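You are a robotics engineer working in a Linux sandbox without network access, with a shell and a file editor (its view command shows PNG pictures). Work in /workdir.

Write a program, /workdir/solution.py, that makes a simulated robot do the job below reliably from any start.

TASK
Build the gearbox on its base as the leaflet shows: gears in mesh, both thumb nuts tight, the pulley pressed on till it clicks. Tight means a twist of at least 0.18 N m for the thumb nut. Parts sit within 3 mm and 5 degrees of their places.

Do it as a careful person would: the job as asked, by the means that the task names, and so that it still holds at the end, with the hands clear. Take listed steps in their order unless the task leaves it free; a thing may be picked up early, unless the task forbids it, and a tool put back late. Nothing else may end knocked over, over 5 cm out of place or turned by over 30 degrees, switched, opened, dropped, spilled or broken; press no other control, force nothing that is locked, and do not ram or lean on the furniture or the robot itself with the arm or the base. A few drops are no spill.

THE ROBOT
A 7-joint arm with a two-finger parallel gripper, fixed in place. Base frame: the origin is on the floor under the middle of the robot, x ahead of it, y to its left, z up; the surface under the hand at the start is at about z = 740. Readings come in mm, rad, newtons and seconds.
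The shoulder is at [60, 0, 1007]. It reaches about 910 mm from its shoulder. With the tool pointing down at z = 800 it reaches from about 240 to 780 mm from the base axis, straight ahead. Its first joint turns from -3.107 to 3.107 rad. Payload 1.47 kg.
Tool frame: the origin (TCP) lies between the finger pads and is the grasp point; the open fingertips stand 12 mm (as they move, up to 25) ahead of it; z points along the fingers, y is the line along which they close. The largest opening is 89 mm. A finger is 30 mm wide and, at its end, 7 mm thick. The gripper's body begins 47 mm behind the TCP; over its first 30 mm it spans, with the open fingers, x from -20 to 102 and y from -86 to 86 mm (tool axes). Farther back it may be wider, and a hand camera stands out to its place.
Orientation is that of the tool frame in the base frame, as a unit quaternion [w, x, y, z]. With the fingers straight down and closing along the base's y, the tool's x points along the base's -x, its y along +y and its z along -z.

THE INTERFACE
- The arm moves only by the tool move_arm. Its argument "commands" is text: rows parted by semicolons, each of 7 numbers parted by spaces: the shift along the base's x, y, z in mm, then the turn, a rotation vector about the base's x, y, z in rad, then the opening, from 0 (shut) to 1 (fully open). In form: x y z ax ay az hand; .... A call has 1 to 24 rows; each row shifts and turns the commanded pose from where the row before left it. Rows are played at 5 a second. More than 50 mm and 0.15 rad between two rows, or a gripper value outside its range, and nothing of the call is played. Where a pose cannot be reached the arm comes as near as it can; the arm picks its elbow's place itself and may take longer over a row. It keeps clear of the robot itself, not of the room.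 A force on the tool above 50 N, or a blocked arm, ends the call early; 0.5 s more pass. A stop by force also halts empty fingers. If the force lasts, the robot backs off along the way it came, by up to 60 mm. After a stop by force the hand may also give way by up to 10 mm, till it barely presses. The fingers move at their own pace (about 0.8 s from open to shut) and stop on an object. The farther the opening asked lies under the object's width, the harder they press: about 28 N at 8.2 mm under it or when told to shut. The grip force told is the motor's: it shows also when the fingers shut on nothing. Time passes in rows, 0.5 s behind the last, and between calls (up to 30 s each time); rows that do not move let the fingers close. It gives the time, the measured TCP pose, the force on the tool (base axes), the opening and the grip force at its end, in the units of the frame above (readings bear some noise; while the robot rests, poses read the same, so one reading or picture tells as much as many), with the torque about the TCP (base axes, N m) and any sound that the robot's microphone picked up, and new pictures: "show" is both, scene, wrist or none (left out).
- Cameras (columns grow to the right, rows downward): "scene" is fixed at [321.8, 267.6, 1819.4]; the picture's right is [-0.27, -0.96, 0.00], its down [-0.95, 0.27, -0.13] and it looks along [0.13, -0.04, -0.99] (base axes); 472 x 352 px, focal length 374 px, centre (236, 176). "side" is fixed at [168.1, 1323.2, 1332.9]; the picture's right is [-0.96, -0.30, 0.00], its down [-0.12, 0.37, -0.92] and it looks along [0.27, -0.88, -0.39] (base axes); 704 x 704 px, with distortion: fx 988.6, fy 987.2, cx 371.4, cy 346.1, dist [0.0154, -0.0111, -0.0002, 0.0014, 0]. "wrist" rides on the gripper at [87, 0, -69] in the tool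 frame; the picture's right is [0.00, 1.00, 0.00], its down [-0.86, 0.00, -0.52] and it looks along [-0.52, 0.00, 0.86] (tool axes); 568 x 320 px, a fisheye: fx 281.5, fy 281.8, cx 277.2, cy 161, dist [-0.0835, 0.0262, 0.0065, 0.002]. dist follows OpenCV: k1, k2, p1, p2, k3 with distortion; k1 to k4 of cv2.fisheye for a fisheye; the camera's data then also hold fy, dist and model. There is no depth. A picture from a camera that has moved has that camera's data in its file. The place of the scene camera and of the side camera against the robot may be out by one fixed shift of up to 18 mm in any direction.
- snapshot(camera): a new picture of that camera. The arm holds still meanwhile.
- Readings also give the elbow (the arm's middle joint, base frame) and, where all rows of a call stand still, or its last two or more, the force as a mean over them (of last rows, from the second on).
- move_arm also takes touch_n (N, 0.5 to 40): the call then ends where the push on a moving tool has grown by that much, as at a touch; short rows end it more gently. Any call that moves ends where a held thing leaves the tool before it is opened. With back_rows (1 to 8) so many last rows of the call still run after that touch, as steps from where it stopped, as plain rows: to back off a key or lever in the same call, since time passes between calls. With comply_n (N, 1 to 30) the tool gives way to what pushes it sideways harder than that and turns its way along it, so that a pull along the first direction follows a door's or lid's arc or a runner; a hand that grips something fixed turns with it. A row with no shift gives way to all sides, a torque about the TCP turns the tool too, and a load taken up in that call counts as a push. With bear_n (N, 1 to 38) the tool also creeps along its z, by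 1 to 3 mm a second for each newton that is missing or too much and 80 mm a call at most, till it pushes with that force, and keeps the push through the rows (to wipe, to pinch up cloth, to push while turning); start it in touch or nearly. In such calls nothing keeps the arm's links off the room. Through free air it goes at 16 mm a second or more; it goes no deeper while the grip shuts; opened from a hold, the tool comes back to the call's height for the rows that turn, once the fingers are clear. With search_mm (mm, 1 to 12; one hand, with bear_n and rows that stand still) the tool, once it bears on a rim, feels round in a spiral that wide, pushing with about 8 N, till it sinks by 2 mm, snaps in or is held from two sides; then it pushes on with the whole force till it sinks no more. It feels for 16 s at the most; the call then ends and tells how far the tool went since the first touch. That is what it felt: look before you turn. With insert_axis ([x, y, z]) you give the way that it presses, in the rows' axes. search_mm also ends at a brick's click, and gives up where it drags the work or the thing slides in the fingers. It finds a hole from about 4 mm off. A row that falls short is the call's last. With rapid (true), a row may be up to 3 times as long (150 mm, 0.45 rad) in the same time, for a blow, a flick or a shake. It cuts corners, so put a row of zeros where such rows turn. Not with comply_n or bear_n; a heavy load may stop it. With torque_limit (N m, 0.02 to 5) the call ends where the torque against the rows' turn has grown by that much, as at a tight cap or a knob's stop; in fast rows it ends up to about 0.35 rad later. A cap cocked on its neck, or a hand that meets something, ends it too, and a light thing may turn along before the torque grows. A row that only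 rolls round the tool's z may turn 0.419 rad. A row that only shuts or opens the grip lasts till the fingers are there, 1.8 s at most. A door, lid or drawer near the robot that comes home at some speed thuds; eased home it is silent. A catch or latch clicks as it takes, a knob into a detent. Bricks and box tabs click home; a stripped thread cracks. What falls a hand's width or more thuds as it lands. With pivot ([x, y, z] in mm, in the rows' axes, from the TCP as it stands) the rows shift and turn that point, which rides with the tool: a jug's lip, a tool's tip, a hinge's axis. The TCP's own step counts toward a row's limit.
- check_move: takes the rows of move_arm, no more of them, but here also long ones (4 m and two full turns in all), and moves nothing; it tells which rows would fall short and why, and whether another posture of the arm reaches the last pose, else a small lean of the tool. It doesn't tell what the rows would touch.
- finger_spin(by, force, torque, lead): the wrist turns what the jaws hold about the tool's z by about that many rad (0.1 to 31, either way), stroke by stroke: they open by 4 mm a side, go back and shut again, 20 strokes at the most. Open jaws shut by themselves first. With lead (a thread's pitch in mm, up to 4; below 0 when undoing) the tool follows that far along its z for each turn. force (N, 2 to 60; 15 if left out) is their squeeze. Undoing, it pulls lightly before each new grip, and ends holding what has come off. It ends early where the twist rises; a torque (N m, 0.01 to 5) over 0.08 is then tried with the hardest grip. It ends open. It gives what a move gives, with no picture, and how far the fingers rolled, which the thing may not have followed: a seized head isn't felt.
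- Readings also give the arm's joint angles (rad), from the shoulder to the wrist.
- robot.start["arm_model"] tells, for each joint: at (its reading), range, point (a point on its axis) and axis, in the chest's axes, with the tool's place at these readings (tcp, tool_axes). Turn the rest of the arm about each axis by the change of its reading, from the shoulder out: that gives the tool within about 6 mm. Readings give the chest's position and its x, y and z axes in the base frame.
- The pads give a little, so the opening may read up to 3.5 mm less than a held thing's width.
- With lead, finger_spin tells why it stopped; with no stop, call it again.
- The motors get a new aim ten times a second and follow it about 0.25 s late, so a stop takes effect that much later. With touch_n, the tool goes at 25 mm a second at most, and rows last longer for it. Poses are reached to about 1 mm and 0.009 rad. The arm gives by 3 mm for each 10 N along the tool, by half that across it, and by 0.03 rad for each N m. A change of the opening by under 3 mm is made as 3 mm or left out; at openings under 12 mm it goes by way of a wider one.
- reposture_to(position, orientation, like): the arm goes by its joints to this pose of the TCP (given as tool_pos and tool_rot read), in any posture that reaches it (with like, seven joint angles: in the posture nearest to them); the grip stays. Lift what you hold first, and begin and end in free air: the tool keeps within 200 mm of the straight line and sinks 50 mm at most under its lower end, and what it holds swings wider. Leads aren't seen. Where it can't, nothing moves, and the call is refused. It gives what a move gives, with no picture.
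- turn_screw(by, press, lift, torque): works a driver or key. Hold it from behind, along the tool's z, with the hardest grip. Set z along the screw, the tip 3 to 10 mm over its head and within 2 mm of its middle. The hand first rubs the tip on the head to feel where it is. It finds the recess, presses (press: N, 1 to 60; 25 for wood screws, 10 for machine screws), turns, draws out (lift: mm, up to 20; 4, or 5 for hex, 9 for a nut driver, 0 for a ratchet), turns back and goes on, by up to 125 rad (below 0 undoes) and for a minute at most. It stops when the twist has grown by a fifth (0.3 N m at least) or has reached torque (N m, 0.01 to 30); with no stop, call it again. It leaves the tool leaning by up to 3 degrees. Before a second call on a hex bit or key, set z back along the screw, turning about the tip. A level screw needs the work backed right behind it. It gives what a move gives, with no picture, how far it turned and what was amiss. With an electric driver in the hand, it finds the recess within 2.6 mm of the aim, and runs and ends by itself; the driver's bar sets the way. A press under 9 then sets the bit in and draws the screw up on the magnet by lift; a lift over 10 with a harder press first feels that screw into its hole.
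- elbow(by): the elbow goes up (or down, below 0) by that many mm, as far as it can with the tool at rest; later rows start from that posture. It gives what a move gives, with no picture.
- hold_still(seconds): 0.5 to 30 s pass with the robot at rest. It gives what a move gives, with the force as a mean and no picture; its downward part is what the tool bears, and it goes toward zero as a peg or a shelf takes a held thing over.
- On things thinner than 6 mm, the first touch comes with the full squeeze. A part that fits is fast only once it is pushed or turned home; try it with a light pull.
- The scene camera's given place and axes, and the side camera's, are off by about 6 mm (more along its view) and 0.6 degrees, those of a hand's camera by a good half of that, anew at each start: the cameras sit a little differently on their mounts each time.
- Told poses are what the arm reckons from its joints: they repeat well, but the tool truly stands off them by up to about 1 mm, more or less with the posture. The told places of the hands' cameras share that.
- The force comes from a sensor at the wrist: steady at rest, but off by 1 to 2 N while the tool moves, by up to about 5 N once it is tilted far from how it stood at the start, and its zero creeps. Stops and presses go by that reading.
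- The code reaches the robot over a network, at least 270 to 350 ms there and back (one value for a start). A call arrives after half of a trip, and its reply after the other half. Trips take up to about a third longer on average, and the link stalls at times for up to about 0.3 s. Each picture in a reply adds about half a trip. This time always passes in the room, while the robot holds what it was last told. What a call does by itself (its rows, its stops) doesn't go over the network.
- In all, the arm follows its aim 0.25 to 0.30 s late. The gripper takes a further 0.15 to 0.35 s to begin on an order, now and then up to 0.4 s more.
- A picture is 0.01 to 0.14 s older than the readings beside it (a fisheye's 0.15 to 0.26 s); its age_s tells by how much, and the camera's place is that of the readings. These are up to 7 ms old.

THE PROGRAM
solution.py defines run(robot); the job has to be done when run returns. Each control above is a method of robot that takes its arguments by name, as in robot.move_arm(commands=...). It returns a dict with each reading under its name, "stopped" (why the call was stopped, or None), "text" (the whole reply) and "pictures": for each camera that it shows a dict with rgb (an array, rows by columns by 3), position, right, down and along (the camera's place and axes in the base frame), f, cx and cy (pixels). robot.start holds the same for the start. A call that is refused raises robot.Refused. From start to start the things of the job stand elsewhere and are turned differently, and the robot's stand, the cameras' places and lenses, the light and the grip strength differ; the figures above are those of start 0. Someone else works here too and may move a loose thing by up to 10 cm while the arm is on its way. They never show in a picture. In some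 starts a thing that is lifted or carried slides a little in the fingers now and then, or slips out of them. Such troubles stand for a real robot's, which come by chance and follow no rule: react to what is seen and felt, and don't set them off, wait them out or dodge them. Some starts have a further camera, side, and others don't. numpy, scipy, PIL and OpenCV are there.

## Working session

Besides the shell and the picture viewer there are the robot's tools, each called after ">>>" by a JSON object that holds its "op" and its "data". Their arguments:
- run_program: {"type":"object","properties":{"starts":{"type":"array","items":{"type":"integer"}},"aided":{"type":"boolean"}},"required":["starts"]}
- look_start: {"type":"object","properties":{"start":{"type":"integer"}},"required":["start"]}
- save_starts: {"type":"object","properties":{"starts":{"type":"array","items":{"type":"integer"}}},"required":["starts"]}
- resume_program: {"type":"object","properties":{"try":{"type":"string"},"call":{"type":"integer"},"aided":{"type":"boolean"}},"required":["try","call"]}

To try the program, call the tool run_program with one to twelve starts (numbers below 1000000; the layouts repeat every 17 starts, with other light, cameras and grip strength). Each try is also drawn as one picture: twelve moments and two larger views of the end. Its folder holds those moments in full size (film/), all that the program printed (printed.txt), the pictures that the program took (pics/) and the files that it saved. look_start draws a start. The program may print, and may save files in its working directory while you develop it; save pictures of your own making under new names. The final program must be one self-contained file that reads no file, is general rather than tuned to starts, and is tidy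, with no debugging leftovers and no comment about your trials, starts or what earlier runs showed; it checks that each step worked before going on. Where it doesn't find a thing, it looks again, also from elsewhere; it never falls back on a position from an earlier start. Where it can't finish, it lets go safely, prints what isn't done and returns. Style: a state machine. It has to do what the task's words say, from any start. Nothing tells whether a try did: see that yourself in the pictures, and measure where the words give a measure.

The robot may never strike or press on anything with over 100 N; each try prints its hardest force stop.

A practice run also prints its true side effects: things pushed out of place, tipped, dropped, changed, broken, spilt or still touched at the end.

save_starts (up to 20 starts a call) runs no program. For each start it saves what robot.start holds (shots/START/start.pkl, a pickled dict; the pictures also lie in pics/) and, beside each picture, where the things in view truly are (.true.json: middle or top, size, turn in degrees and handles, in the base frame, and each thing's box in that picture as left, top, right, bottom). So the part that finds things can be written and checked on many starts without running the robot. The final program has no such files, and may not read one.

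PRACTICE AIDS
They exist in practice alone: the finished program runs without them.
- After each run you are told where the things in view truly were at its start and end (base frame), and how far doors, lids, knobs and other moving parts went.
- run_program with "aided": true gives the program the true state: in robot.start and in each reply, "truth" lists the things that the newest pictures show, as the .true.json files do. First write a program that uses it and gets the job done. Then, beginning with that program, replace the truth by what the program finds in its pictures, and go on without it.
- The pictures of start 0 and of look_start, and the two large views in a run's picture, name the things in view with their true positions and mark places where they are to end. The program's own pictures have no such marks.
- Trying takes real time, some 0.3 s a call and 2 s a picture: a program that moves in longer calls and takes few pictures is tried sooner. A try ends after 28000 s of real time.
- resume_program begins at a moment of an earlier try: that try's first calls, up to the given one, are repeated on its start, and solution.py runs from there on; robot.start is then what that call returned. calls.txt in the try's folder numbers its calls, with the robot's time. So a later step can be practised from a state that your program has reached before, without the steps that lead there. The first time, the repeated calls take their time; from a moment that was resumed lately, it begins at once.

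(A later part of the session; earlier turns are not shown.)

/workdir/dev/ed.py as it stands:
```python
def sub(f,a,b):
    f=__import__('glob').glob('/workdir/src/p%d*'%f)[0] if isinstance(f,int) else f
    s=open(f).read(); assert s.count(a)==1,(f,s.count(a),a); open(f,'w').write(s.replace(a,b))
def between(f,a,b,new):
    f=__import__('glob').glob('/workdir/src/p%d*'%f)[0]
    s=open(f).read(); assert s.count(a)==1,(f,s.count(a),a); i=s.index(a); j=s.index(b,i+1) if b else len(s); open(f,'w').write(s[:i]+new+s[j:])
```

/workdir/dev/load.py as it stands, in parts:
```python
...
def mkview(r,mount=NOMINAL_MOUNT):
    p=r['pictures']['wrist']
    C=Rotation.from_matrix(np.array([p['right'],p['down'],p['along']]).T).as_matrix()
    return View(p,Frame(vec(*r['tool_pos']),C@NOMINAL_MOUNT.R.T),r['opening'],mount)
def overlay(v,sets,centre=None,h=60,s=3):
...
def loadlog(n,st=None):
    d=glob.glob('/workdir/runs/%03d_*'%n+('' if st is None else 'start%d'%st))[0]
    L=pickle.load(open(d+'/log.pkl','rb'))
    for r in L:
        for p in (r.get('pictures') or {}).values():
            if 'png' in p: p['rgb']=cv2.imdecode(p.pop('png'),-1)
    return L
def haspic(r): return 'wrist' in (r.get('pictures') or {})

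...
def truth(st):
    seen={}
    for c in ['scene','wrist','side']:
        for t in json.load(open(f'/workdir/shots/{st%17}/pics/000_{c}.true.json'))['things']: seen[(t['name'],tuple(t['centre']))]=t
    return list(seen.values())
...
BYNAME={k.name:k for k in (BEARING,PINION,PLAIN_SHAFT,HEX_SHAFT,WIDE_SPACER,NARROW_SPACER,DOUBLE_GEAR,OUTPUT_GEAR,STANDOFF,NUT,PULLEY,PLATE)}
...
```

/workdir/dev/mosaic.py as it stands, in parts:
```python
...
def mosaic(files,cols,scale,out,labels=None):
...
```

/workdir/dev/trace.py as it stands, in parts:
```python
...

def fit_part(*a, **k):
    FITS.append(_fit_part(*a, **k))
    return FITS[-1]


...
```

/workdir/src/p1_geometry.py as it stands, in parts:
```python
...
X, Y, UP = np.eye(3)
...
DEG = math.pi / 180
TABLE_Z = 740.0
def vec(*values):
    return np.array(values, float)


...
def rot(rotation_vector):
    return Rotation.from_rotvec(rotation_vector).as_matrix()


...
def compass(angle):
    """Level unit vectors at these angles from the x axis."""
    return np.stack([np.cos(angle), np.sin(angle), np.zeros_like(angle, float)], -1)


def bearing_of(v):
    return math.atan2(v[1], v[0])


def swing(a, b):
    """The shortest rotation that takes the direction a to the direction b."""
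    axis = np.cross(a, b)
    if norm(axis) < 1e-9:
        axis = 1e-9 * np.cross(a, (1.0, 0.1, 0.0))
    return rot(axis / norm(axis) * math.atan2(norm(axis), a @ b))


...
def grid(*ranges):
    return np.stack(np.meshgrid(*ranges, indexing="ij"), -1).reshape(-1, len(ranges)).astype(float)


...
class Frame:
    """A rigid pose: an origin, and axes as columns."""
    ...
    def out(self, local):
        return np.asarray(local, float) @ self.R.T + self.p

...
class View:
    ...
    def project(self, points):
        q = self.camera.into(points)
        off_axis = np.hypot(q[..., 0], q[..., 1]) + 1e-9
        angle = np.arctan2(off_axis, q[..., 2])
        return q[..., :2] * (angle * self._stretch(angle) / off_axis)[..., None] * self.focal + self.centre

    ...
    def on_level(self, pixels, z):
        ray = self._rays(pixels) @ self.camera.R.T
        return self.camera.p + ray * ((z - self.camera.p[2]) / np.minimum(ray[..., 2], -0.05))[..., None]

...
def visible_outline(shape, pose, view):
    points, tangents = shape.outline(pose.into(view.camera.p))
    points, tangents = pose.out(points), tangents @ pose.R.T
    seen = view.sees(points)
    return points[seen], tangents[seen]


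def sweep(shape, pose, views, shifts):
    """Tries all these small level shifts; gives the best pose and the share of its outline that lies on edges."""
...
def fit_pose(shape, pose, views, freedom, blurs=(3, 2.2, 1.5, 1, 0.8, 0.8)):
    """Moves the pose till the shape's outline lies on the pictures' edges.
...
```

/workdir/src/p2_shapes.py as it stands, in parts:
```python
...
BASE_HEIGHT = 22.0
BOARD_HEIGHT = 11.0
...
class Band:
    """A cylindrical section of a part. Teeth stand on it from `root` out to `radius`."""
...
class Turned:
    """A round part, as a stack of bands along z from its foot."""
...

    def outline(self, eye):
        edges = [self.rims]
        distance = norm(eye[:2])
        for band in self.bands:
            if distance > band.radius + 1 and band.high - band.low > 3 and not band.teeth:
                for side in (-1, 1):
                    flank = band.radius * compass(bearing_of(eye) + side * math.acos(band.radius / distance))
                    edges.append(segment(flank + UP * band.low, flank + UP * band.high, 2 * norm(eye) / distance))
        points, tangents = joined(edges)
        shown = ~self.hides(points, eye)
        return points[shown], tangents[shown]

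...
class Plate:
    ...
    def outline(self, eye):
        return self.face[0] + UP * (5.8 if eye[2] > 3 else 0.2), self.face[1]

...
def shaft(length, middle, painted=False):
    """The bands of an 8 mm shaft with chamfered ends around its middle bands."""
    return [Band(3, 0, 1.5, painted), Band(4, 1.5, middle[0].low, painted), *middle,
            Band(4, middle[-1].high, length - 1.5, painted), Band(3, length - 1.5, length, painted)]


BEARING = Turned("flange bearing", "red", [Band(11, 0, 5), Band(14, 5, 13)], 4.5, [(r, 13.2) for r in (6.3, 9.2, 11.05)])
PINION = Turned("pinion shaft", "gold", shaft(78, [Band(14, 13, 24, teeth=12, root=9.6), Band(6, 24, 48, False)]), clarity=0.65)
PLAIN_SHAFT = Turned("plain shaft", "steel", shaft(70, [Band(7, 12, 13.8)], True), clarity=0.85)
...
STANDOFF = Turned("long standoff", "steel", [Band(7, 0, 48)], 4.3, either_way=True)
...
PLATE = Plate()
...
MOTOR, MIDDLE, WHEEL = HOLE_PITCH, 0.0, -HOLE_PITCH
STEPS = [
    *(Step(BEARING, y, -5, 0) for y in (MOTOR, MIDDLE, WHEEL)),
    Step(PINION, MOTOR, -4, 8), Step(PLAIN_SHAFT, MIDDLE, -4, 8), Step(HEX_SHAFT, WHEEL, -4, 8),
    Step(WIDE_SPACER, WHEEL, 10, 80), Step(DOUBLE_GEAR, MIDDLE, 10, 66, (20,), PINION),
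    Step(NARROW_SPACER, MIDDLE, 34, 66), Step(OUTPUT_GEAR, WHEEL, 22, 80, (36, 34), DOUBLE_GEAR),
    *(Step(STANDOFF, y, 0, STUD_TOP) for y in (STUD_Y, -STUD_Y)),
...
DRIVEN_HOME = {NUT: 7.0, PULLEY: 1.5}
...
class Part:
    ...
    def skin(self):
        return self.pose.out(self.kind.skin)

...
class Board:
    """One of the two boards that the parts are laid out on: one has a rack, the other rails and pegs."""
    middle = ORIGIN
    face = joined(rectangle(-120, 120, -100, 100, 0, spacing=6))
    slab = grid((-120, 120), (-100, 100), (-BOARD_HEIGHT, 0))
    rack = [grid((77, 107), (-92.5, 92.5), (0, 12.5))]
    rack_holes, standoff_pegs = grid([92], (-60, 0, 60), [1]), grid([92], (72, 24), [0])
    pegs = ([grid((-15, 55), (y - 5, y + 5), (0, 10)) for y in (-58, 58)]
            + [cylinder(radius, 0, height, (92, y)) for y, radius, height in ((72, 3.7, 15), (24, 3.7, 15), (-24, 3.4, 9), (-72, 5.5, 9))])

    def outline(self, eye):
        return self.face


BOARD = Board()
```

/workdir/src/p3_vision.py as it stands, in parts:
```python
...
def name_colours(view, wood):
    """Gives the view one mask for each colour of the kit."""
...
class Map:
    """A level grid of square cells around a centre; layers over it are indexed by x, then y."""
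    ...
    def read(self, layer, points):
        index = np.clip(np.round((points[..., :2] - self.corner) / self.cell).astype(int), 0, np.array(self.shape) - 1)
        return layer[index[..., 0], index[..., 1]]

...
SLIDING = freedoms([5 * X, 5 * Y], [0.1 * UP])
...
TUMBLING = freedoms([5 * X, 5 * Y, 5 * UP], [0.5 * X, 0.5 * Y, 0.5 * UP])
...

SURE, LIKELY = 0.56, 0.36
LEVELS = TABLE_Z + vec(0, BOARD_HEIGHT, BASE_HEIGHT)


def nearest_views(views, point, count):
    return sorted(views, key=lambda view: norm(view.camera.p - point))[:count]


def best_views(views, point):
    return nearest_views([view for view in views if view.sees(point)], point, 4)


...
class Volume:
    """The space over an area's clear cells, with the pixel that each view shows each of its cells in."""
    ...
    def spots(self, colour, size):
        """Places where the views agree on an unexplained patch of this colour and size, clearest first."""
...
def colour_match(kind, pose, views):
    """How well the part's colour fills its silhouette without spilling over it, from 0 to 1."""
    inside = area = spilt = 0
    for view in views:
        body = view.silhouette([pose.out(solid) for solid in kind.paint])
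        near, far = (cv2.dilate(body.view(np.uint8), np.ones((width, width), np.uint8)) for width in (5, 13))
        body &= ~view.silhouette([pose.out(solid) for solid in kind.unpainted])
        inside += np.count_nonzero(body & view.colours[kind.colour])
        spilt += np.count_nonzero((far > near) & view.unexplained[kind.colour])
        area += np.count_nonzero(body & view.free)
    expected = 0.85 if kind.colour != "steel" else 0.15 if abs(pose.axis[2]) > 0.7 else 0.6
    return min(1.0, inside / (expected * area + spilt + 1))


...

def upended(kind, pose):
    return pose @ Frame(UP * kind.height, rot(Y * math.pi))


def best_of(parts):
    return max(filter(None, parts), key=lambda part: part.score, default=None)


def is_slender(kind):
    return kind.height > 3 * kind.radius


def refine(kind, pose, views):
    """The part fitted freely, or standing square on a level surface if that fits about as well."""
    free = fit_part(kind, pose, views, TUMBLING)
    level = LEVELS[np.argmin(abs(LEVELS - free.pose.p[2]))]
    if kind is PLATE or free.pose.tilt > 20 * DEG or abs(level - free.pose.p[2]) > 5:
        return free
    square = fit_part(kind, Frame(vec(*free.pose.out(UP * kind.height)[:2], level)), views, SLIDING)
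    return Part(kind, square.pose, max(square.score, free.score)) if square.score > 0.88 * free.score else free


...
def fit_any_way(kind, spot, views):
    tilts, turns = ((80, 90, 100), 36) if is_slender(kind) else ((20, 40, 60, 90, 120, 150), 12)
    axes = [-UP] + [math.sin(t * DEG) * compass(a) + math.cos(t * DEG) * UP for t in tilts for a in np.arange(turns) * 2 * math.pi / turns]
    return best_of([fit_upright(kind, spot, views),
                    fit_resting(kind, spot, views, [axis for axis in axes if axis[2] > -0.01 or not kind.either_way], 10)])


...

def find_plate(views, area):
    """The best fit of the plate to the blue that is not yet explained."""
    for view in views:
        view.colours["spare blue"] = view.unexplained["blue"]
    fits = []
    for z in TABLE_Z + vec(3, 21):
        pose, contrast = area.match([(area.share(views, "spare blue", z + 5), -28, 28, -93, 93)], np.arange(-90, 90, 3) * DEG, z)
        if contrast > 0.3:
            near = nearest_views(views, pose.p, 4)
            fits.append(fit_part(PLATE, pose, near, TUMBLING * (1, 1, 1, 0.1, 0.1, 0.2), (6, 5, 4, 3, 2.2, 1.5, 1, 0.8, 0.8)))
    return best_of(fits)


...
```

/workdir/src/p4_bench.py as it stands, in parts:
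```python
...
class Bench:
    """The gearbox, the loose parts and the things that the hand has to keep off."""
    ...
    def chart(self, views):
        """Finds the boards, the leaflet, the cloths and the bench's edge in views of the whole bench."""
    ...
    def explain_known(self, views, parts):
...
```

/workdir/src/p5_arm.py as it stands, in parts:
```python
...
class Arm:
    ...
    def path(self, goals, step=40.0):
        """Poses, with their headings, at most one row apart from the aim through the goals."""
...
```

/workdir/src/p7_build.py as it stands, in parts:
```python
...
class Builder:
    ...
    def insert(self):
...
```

```bash
cd /workdir
cat >> dev/load.py <<'E'
def snaps(n,st): return pickle.load(open('/workdir/runs/%03d_start%d/snap.pkl'%(n,st),'rb'))
def state_views(L,S,k):
    """views taken in the k-th state"""
    s=S[k]; e=S[k+1]['n'] if k+1<len(S) else len(L)
    return [name_colours(mkview(r,Frame(*s['mount'])),s['wood']) for r in L[s['n']:e] if haspic(r)]
def bench_at(L,S,k):
    s=S[k]; b=Bench(Frame(*S[1]['base'])); b.chart(state_views(L,S,1)); b.base=Frame(*s['base'])
    b.loose=[Part(BYNAME[n],Frame(p,R)) for n,p,R in s['loose']]
    b.gearbox.parts=[Part(t.kind,Frame(vec(0,t.y,t.seat-DRIVEN_HOME.get(t.kind,0)))) for t in STEPS[:s['step']]]
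    return b
def at(S,n,name=None): return next(k for k,s in enumerate(S) if s['n']>=n and name in (None,s['name']))
E
cat dev/mosaic.py; cat > /tmp/a.py <<'E'
exec(open('/workdir/dev/load.py').read())
ims=[]
L=loadlog(15,7);S=snaps(15,7);k=at(S,549,'measure');b=bench_at(L,S,k)
for v in state_views(L,S,k)+state_views(L,S,k+1):
    ims.append(overlay(v,[np.vstack([x for x in b.boards if len(x)>8])],(697,-217,760),50,4))
L=loadlog(15,0);S=snaps(15,0);k=at(S,280,'survey')
t=[t for t in truth(0) if 'stand' in t['name']];print(t)
c=vec(*[x for x in t if x['tilt']>30][0]['centre'])
for v in best_views(state_views(L,S,k),c)[:3]: ims.append(overlay(v,[],c,50,4))
cv2.imwrite('/workdir/view/a.png',np.vstack([np.hstack(ims[:3]),np.hstack(ims[3:])]))
E
python3 /tmp/a.py
```

```text
import sys,cv2,numpy as np
def mosaic(files,cols,scale,out,labels=None):
    ims=[]
    for i,f in enumerate(files):
        im=cv2.imread(f) if isinstance(f,str) else f
        im=cv2.resize(im,None,fx=scale,fy=scale,interpolation=cv2.INTER_CUBIC if scale>1 else cv2.INTER_AREA)
        if labels: cv2.putText(im,str(labels[i]),(4,16),0,0.55,(0,255,255),2)
        ims.append(im)
    h=max(i.shape[0] for i in ims);w=max(i.shape[1] for i in ims)
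    rows=(len(ims)+cols-1)//cols
    M=np.zeros((rows*h,cols*w,3),np.uint8)
    for i,im in enumerate(ims):
        M[i//cols*h:i//cols*h+im.shape[0],i%cols*w:i%cols*w+im.shape[1]]=im
    cv2.imwrite(out,M)
if __name__=='__main__':
    import os
    mosaic(sys.argv[4:],int(sys.argv[2]),float(sys.argv[3]),sys.argv[1],[os.path.basename(f)[:-4] for f in sys.argv[4:]])
[{'name': 'long standoff', 'centre': [521.0, 48.0, 747.0], 'size': [14.0, 14.0, 48.0], 'yaw': -180.0, 'tilt': 90, 'foot_top_z': [739.0, 755.0], 'box': [398, 355, 416, 376]}, {'name': 'long standoff', 'centre': [642.0, -56.0, 775.0], 'size': [14.0, 14.0, 48.0], 'yaw': -90.0, 'tilt': 0, 'foot_top_z': [751.0, 799.0], 'box': [347, 299, 355, 330]}]
```

View /workdir/view/a.png

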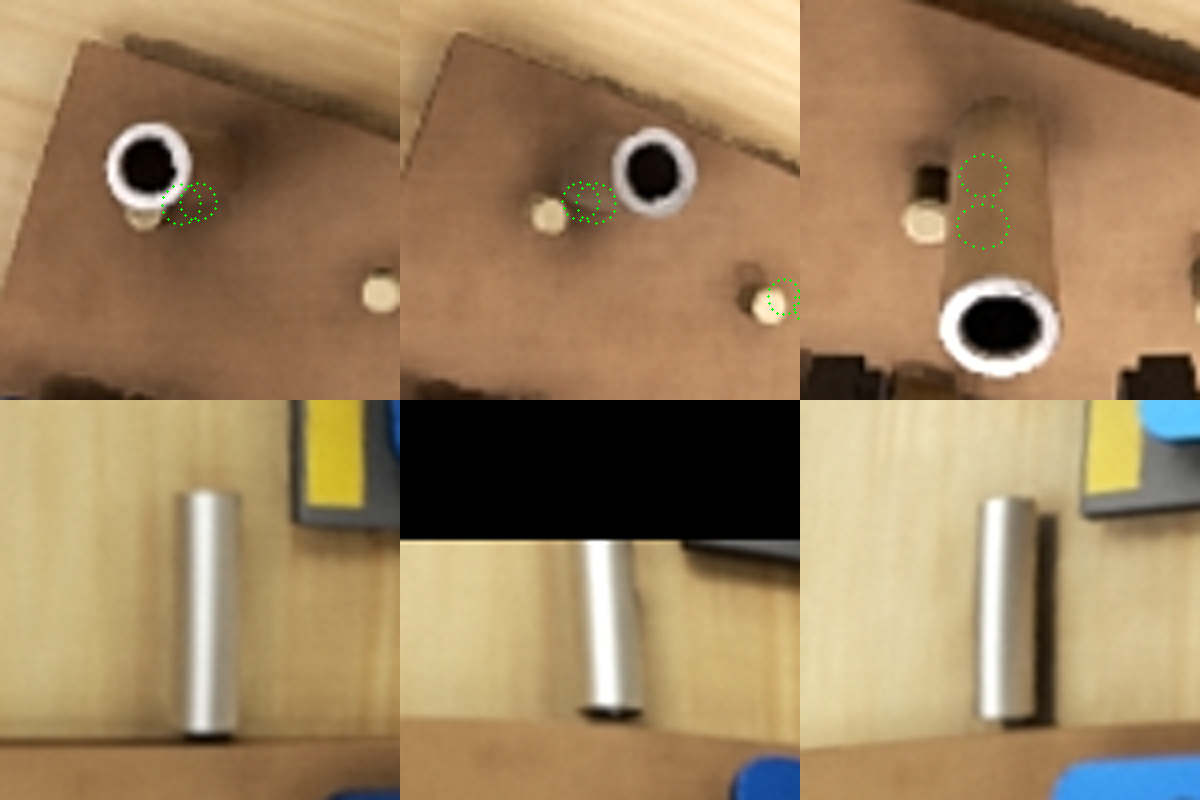

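```bash
cd /workdir; export OMP_NUM_THREADS=1 OPENBLAS_NUM_THREADS=1; cat > /tmp/a.py <<'E'
exec(open('/workdir/dev/load.py').read())
ims=[]
L=loadlog(15,7);S=snaps(15,7);b=bench_at(L,S,2);V=state_views(L,S,1)
for x in b.boards:
    if np.ptp(x[:,0])>200:
        c=x.mean(0);print(c,x[1],x[3])
        pose=Frame(vec(*c[:2],751),rot(UP*(bearing_of(x[3]-x[1])-math.pi/2)));print(pose.yaw/DEG)
        v=nearest_views(V,c+(45,0,0),1)[0]
        ims.append(overlay(v,[pose.out(BOARD.face[0]),np.vstack([x for x in b.boards])],c,150,2))
L=loadlog(15,0);S=snaps(15,0);k=at(S,280,'survey');b=bench_at(L,S,k);V=state_views(L,S,k)
c=vec(521,48,747)
b.explain_known(V,b.loose)
area=Map(c,100,100,3.0);vol=Volume(V,area,np.ones(len(area.xy),bool))
sp=vol.spots('steel',1.8*STANDOFF.paint_radius);print(sp)
near=best_views(V,c)
for s in sp[:2]:
    p=fit_any_way(STANDOFF,s,best_views(V,s));print(p.centre,p.pose.axis,p.score)
R=swing(UP,Y);q=refine(STANDOFF,Frame(c-R@STANDOFF.middle,R),near);print(q.centre,q.pose.axis,q.score,colour_match(STANDOFF,q.pose,near))
row=[]
for v in near:
    v.image[v.unexplained['steel']]*=(1,.7,.7)
    row.append(overlay(v,[visible_outline(STANDOFF,q.pose,v)[0]],c,50,3))
cv2.imwrite('/workdir/view/a.png',np.vstack([np.hstack(ims),np.hstack(row)]))
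E
python3 /tmp/a.py
```

```text
[599.44 220.06 745.5 ] [478.7  120.95 751.  ] [480.18 320.95 751.  ]
-0.42579452625529884
[ 600.78 -282.59  745.5 ] [ 476.47 -377.18  751.  ] [ 485.32 -177.37  751.  ]
-2.537754638004467
[array([520.,  56., 752.]), array([541.,  56., 792.]), array([559.,  47., 828.])]
[521.34  46.57 747.71] [-0.  1.  0.] 0.3838056411361838
[538.99  51.47 776.72] [ 0.04 -0.99  0.09] 0.1730512911065509
[521.58  46.61 747.62] [-0.01 -1.    0.  ] 0.37388372235890693 0.6455856558175794
```

View /workdir/view/a.png

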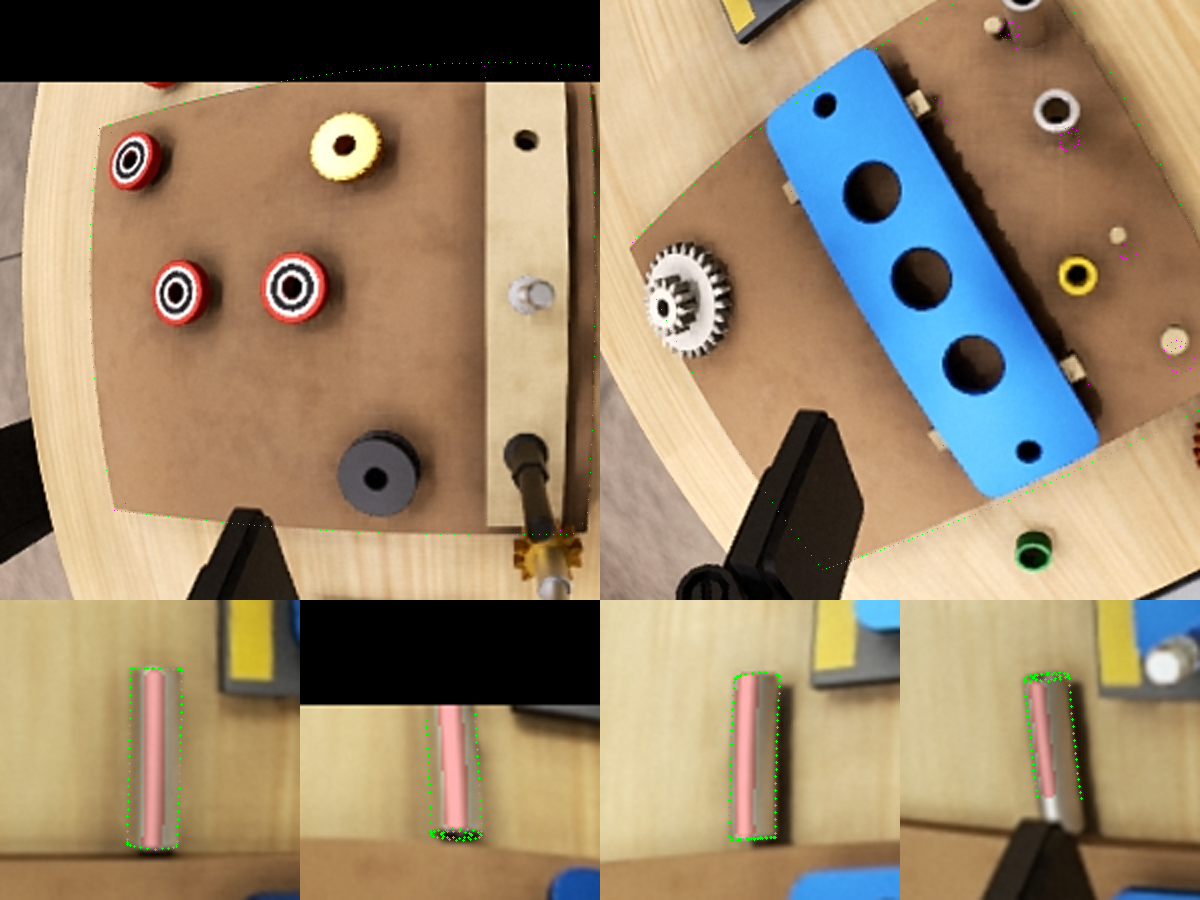

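```bash
cd /workdir; export OMP_NUM_THREADS=1 OPENBLAS_NUM_THREADS=1; cat > /tmp/a.py <<'E'
exec(open('/workdir/dev/load.py').read())
ims=[]
L=loadlog(15,0);S=snaps(15,0);k=at(S,81,'measure')
V=state_views(L,S,k)+state_views(L,S,k+1);pose=Frame(*S[k+1]['part'][1:])
for v in V[1:]: ims+= [overlay(v,[visible_outline(PINION,pose,v)[0]],pose.out((0,0,42)),50,4)]
k=at(S,95,'verify');V2=state_views(L,S,k);pose2=Frame(*S[k]['base'])@Frame(vec(0,MOTOR,-4))
ims+=[overlay(V2[0],[visible_outline(PINION,pose2,V2[0])[0]],pose2.out((0,0,42)),50,4)]
L=loadlog(15,11);S=snaps(15,11);k=at(S,78,'measure')
V3=state_views(L,S,k)+state_views(L,S,k+1);p3=refine(PINION,Frame(*S[k+1]['part'][1:]),V3).pose
for v in V3: ims+= [overlay(v,[visible_outline(PINION,p3,v)[0]],p3.out((0,0,39)),66,3)]
mosaic(ims,3,1,'/workdir/view/a.png')
for lo,hi in ((13,24),(14,24),(14,25),(14,26),(13,26),(14,27)):
  for top in (48,50,51,52):
    K=Turned("p","gold",shaft(78,[Band(14,lo,hi,teeth=12,root=9.6),Band(6,hi,top,False)]))
    print(lo,hi,top,['%.1f/%.2f'%((f:=fit_pose(K,p,W,TUMBLING))[0].p[2]-p.p[2],f[1]) for p,W in ((pose,V),(pose2,V2),(p3,V3))])
E
python3 /tmp/a.py
```

```text
13 24 48 ['2.4/0.52', '1.9/0.50', '-0.1/0.37']
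13 24 50 ['1.8/0.52', '1.3/0.52', '-0.3/0.38']
13 24 51 ['1.5/0.52', '1.1/0.52', '-0.2/0.36']
13 24 52 ['1.2/0.51', '0.9/0.50', '-0.4/0.37']
14 24 48 ['2.4/0.52', '1.9/0.50', '-0.1/0.36']
14 24 50 ['1.8/0.52', '1.3/0.52', '-0.4/0.38']
14 24 51 ['1.5/0.52', '1.1/0.52', '-0.4/0.35']
14 24 52 ['1.2/0.51', '0.9/0.50', '-0.3/0.37']
14 25 48 ['2.2/0.52', '1.7/0.51', '1.4/0.39']
14 25 50 ['1.6/0.52', '1.2/0.53', '-0.4/0.36']
14 25 51 ['1.4/0.52', '1.0/0.53', '-0.3/0.33']
14 25 52 ['1.1/0.51', '0.8/0.52', '0.3/0.35']
14 26 48 ['1.9/0.52', '1.4/0.51', '1.2/0.39']
14 26 50 ['1.5/0.53', '1.1/0.53', '1.2/0.40']
14 26 51 ['1.2/0.53', '0.9/0.54', '1.3/0.38']
14 26 52 ['0.9/0.52', '0.7/0.52', '1.0/0.39']
13 26 48 ['1.9/0.52', '1.4/0.51', '1.2/0.39']
13 26 50 ['1.5/0.53', '1.1/0.53', '1.2/0.40']
13 26 51 ['1.2/0.53', '0.9/0.54', '1.2/0.39']
13 26 52 ['0.9/0.52', '0.7/0.52', '1.0/0.40']
14 27 48 ['1.6/0.52', '1.3/0.50', '1.1/0.36']
14 27 50 ['1.3/0.53', '1.0/0.53', '1.3/0.40']
14 27 51 ['1.1/0.53', '0.8/0.53', '1.0/0.38']
14 27 52 ['0.9/0.52', '0.6/0.52', '1.1/0.38']
```

View /workdir/view/a.png

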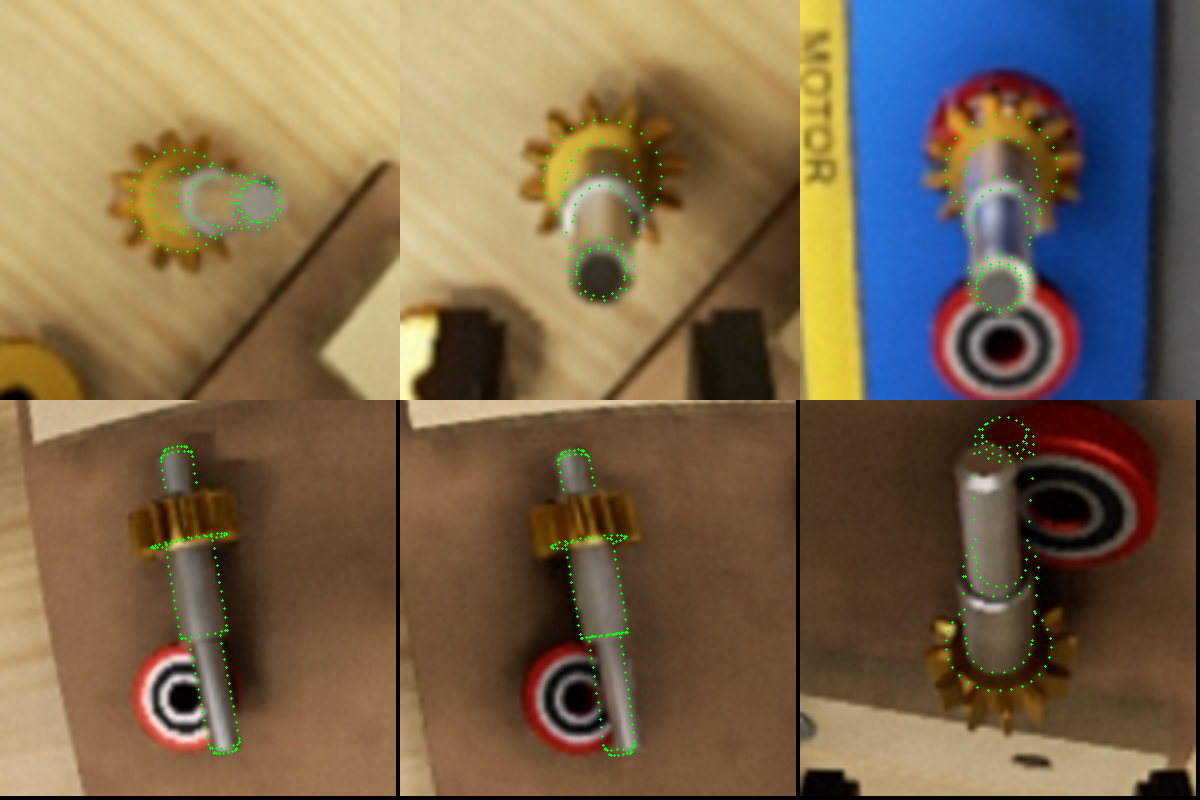

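```bash
cd /workdir/dev; cat ed.py; cat > /tmp/e.py <<'E'
import sys; sys.path.insert(0,'/workdir/dev')
from ed import *
# ---- shapes
sub(2,'[Band(14, 13, 24, teeth=12, root=9.6), Band(6, 24, 48, False)]','[Band(14, 13, 25.5, teeth=12, root=9.6), Band(6, 25.5, 51, False)]')
between(2,'    pegs = ([grid((-15, 55)','    def outline(self, eye):\n        return self.face\n','''    rails = [grid((-15, 55), (y - 5, y + 5), (0, 10)) for y in (-58, 58)]
    pegs = [(Turned("peg", "bench", [Band(radius, 0, height)]), Frame(vec(92, y, 0)))
            for y, radius, height in ((72, 3.7, 15), (24, 3.7, 15), (-24, 3.4, 9), (-72, 5.5, 9))]

''')
# ---- vision
sub(3,'''SURE, LIKELY = 0.56, 0.36
LEVELS = TABLE_Z + vec(0, BOARD_HEIGHT, BASE_HEIGHT)
''','''SURE, PROBABLE, LIKELY = 0.56, 0.45, 0.36
LEVELS = TABLE_Z + vec(0, BOARD_HEIGHT, BASE_HEIGHT)
FROM_NEAR, FROM_AFAR = (2.2, 1.5, 1.5, 1, 0.8, 0.8), (6, 5, 4, 3, 2.2, 1.5, 1, 0.8, 0.8)
''')
sub(3,'0.15 if abs(pose.axis[2]) > 0.7 else 0.6','0.15 if abs(pose.axis[2]) > 0.7 else 0.5')
between(3,'def fit_part(','def upended','''def fit_part(kind, pose, views, freedom, blurs=FROM_NEAR):
    """The part fitted from a first guess, scored by its edges and its colour."""
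    pose, edges = fit_pose(kind, pose, views, freedom, blurs)
    part = Part(kind, upended(kind, pose) if kind.either_way and pose.axis[2] < 0 else pose)
    mirrors_bench, sunk = kind is STANDOFF and abs(pose.axis[2]) < 0.7, part.skin[:, 2].min() < TABLE_Z - 4
    part.score = edges / (0.75 if mirrors_bench else kind.clarity) * (0.3 + 0.7 * colour_match(kind, pose, views)) / (1 + sunk)
    return part


''')
between(3,'def refine(','def find_plate','''def refine(kind, pose, views, blurs=FROM_NEAR):
    """The part fitted freely, or standing square on a level surface if that fits about as well."""
    free = fit_part(kind, pose, views, TUMBLING, blurs)
    level = LEVELS[np.argmin(abs(LEVELS - free.pose.p[2]))]
    misfit = max(free.pose.tilt / (20 * DEG), abs(level - free.pose.p[2]) / 5)
    if kind is PLATE or misfit > 1:
        return free
    square = fit_part(kind, Frame(vec(*free.pose.out(UP * kind.height)[:2], level)), views, SLIDING)
    return Part(kind, square.pose, max(square.score, free.score)) if square.score > (0.74 + 0.14 * misfit) * free.score else free


def fit_resting(kind, spot, views, levels, axes, tries):
    """The best fit of a part that rests with one of these axes at one of these levels and has its colour at the spot."""
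    guesses = []
    for axis, level in itertools.product(axes, levels):
        R = swing(UP, axis)
        heights = (kind.skin - kind.heart) @ R[2]
        if level - 10 < spot[2] < level + np.ptp(heights) + 14:
            z = level - heights.min()
            evenly_coloured = is_slender(kind) and not kind.unpainted
            place = spot if evenly_coloured and axis[2] > 0.7 else np.mean([v.on_level(v.project(spot), z) for v in views], 0)
            along = 30 if evenly_coloured and axis[2] < 0.7 else 12
            shifts = grid(np.arange(-along, along + 1, 1.5), np.arange(-12, 13, 1.5), [0]) @ rot(-UP * bearing_of(axis))
            guesses.append(sweep(kind, Frame(vec(*place[:2], z) - R @ kind.heart, R), views, shifts))
    return best_of(refine(kind, pose, views) for pose, _ in sorted(guesses, key=lambda guess: -guess[1])[:tries])


def fit_upright(kind, spot, views, levels):
    return fit_resting(kind, spot, views, levels, [UP], 2)


def fit_any_way(kind, spot, views, levels):
    tilts, turns = ((68, 80, 90, 100, 112), 36) if is_slender(kind) else ((20, 40, 60, 90, 120, 150), 12)
    axes = [-UP] + [math.sin(t * DEG) * compass(a) + math.cos(t * DEG) * UP for t in tilts for a in np.arange(turns) * 2 * math.pi / turns]
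    return best_of([fit_upright(kind, spot, views, levels),
                    fit_resting(kind, spot, views, levels, [axis for axis in axes if axis[2] > -0.01 or not kind.either_way], 10)])


def find_again(part, views):
    """The part as new views show it, or None if it is no longer about where it was."""
    kind, spot, levels = part.kind, part.pose.out(part.kind.heart), np.r_[LEVELS, part.skin[:, 2].min()]
    fit = refine(kind, part.pose, views)
    for search in (fit_upright, fit_any_way) if kind is not PLATE else ():
        if fit.score < SURE or fit.pose.tilt > 0.01:
            fit = best_of([fit, search(kind, spot, views, levels)])
    return fit if fit.score > LIKELY else None


''')
sub(3,'TUMBLING * (1, 1, 1, 0.1, 0.1, 0.2), (6, 5, 4, 3, 2.2, 1.5, 1, 0.8, 0.8))','TUMBLING * (1, 1, 1, 0.1, 0.1, 0.2), FROM_AFAR)')
E
python3 /tmp/e.py; cd ..; git -C /workdir status >/dev/null 2>&1 || (git init -q . && printf 'runs\nshots\nview\nstart*\n' > .gitignore && git add -A >/dev/null && git -c user.name=a -c user.email=a@b commit -qm first; echo inited); cat dev/det0.py; ls runs/016_start3/pics | grep png | tr '\n' ' '
```

```text
def sub(f,a,b):
    f=__import__('glob').glob('/workdir/src/p%d*'%f)[0] if isinstance(f,int) else f
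    s=open(f).read(); assert s.count(a)==1,(f,s.count(a),a); open(f,'w').write(s.replace(a,b))
def between(f,a,b,new):
    f=__import__('glob').glob('/workdir/src/p%d*'%f)[0]
    s=open(f).read(); assert s.count(a)==1,(f,s.count(a),a); i=s.index(a); j=s.index(b,i+1) if b else len(s); open(f,'w').write(s[:i]+new+s[j:])
inited
from load import *
from multiprocessing import Pool
KINDS=[BEARING]*6+[PINION,PLAIN_SHAFT,HEX_SHAFT,WIDE_SPACER,NARROW_SPACER,DOUBLE_GEAR,OUTPUT_GEAR,STANDOFF,STANDOFF,PLATE,NUT,NUT,PULLEY]
def job(st):
    cv2.setNumThreads(1)
    b,V=survey(st);w=wood_colour(V);t=time.time();o=[]
    for v in V: name_colours(v,w)
    B=Bench(b);B.chart(V);t1=time.time()
    B.take_stock(V,KINDS,b.p,260,500);T=truth(st);miss=list(KINDS)
    for p in B.loose:
        miss.remove(p.kind)
        m=sorted([x for x in T if x['name']==p.kind.name],key=lambda x:norm(p.centre-x['centre']))
        e=norm(p.centre-m[0]['centre']) if m else 0; tl=round(p.pose.tilt/DEG)
        o.append(p.kind.name.split()[-1 if p.kind in (BEARING,PLATE,NUT,STANDOFF) else 0][:4]+' %.2f'%p.score+(f' ERR{e:.0f}' if e>2.5 else '')+(f" T{tl}/{m[0]['tilt'] if m else '?'}" if tl>3 or m and m[0]['tilt']>3 else ''))
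    s=.7;im=ortho(V,b.p,751,300,520,s)
    for col,S in (((255,0,0),B.boards+B.cloths+([B.leaflet.out(grid((0,5),(-210,210),[0]))] if B.leaflet else [])+[np.c_[B.edge,np.zeros(4)]]),((0,255,0),[x for p in B.loose for x in p.solids])):
        for x in S: cv2.polylines(im,[cv2.convexHull(np.round(((x-b.p)[:,1::-1]+(520,300))*s).astype(np.int32))],True,col,1)
    pickle.dump(dict(base=(b.p,b.R),ground=B.ground,edge=B.edge,boards=B.boards+B.cloths,loose=[(p.kind.name,p.pose.p,p.pose.R) for p in B.loose]),open(f'/tmp/bench{st}.pkl','wb'))
    return f'== {st} t={t1-t:.0f}+{time.time()-t1:.0f} MISSING {[k.name for k in miss]} {[(d.kind.name,round(float(d.score),2)) for d in B.doubts[:3]]}\n  '+', '.join(o),im[::-1,::-1]
if __name__=='__main__':
    S=list(map(int,sys.argv[1:])) or [17,18,19,3,5,7,8,9,10,11,12,33]
    R=Pool(2).map(job,S,1)
    for r in R: print(r[0])
    mosaic([r[1] for r in R[:6]],2,1,'/workdir/view/a.png',S)
    if len(R)>6: mosaic([r[1] for r in R[6:12]],2,1,'/workdir/view/b.png',S[6:])
000_scene.png 000_side.png 000_wrist.png 005_wrist.png 006_wrist.png 010_wrist.png 012_wrist.png 017_wrist.png 021_wrist.png 023_wrist.png 028_wrist.png 032_wrist.png 034_wrist.png 039_wrist.png 043_wrist.png 045_wrist.png 050_wrist.png 054_wrist.png 056_wrist.png bash: git: command not found
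```

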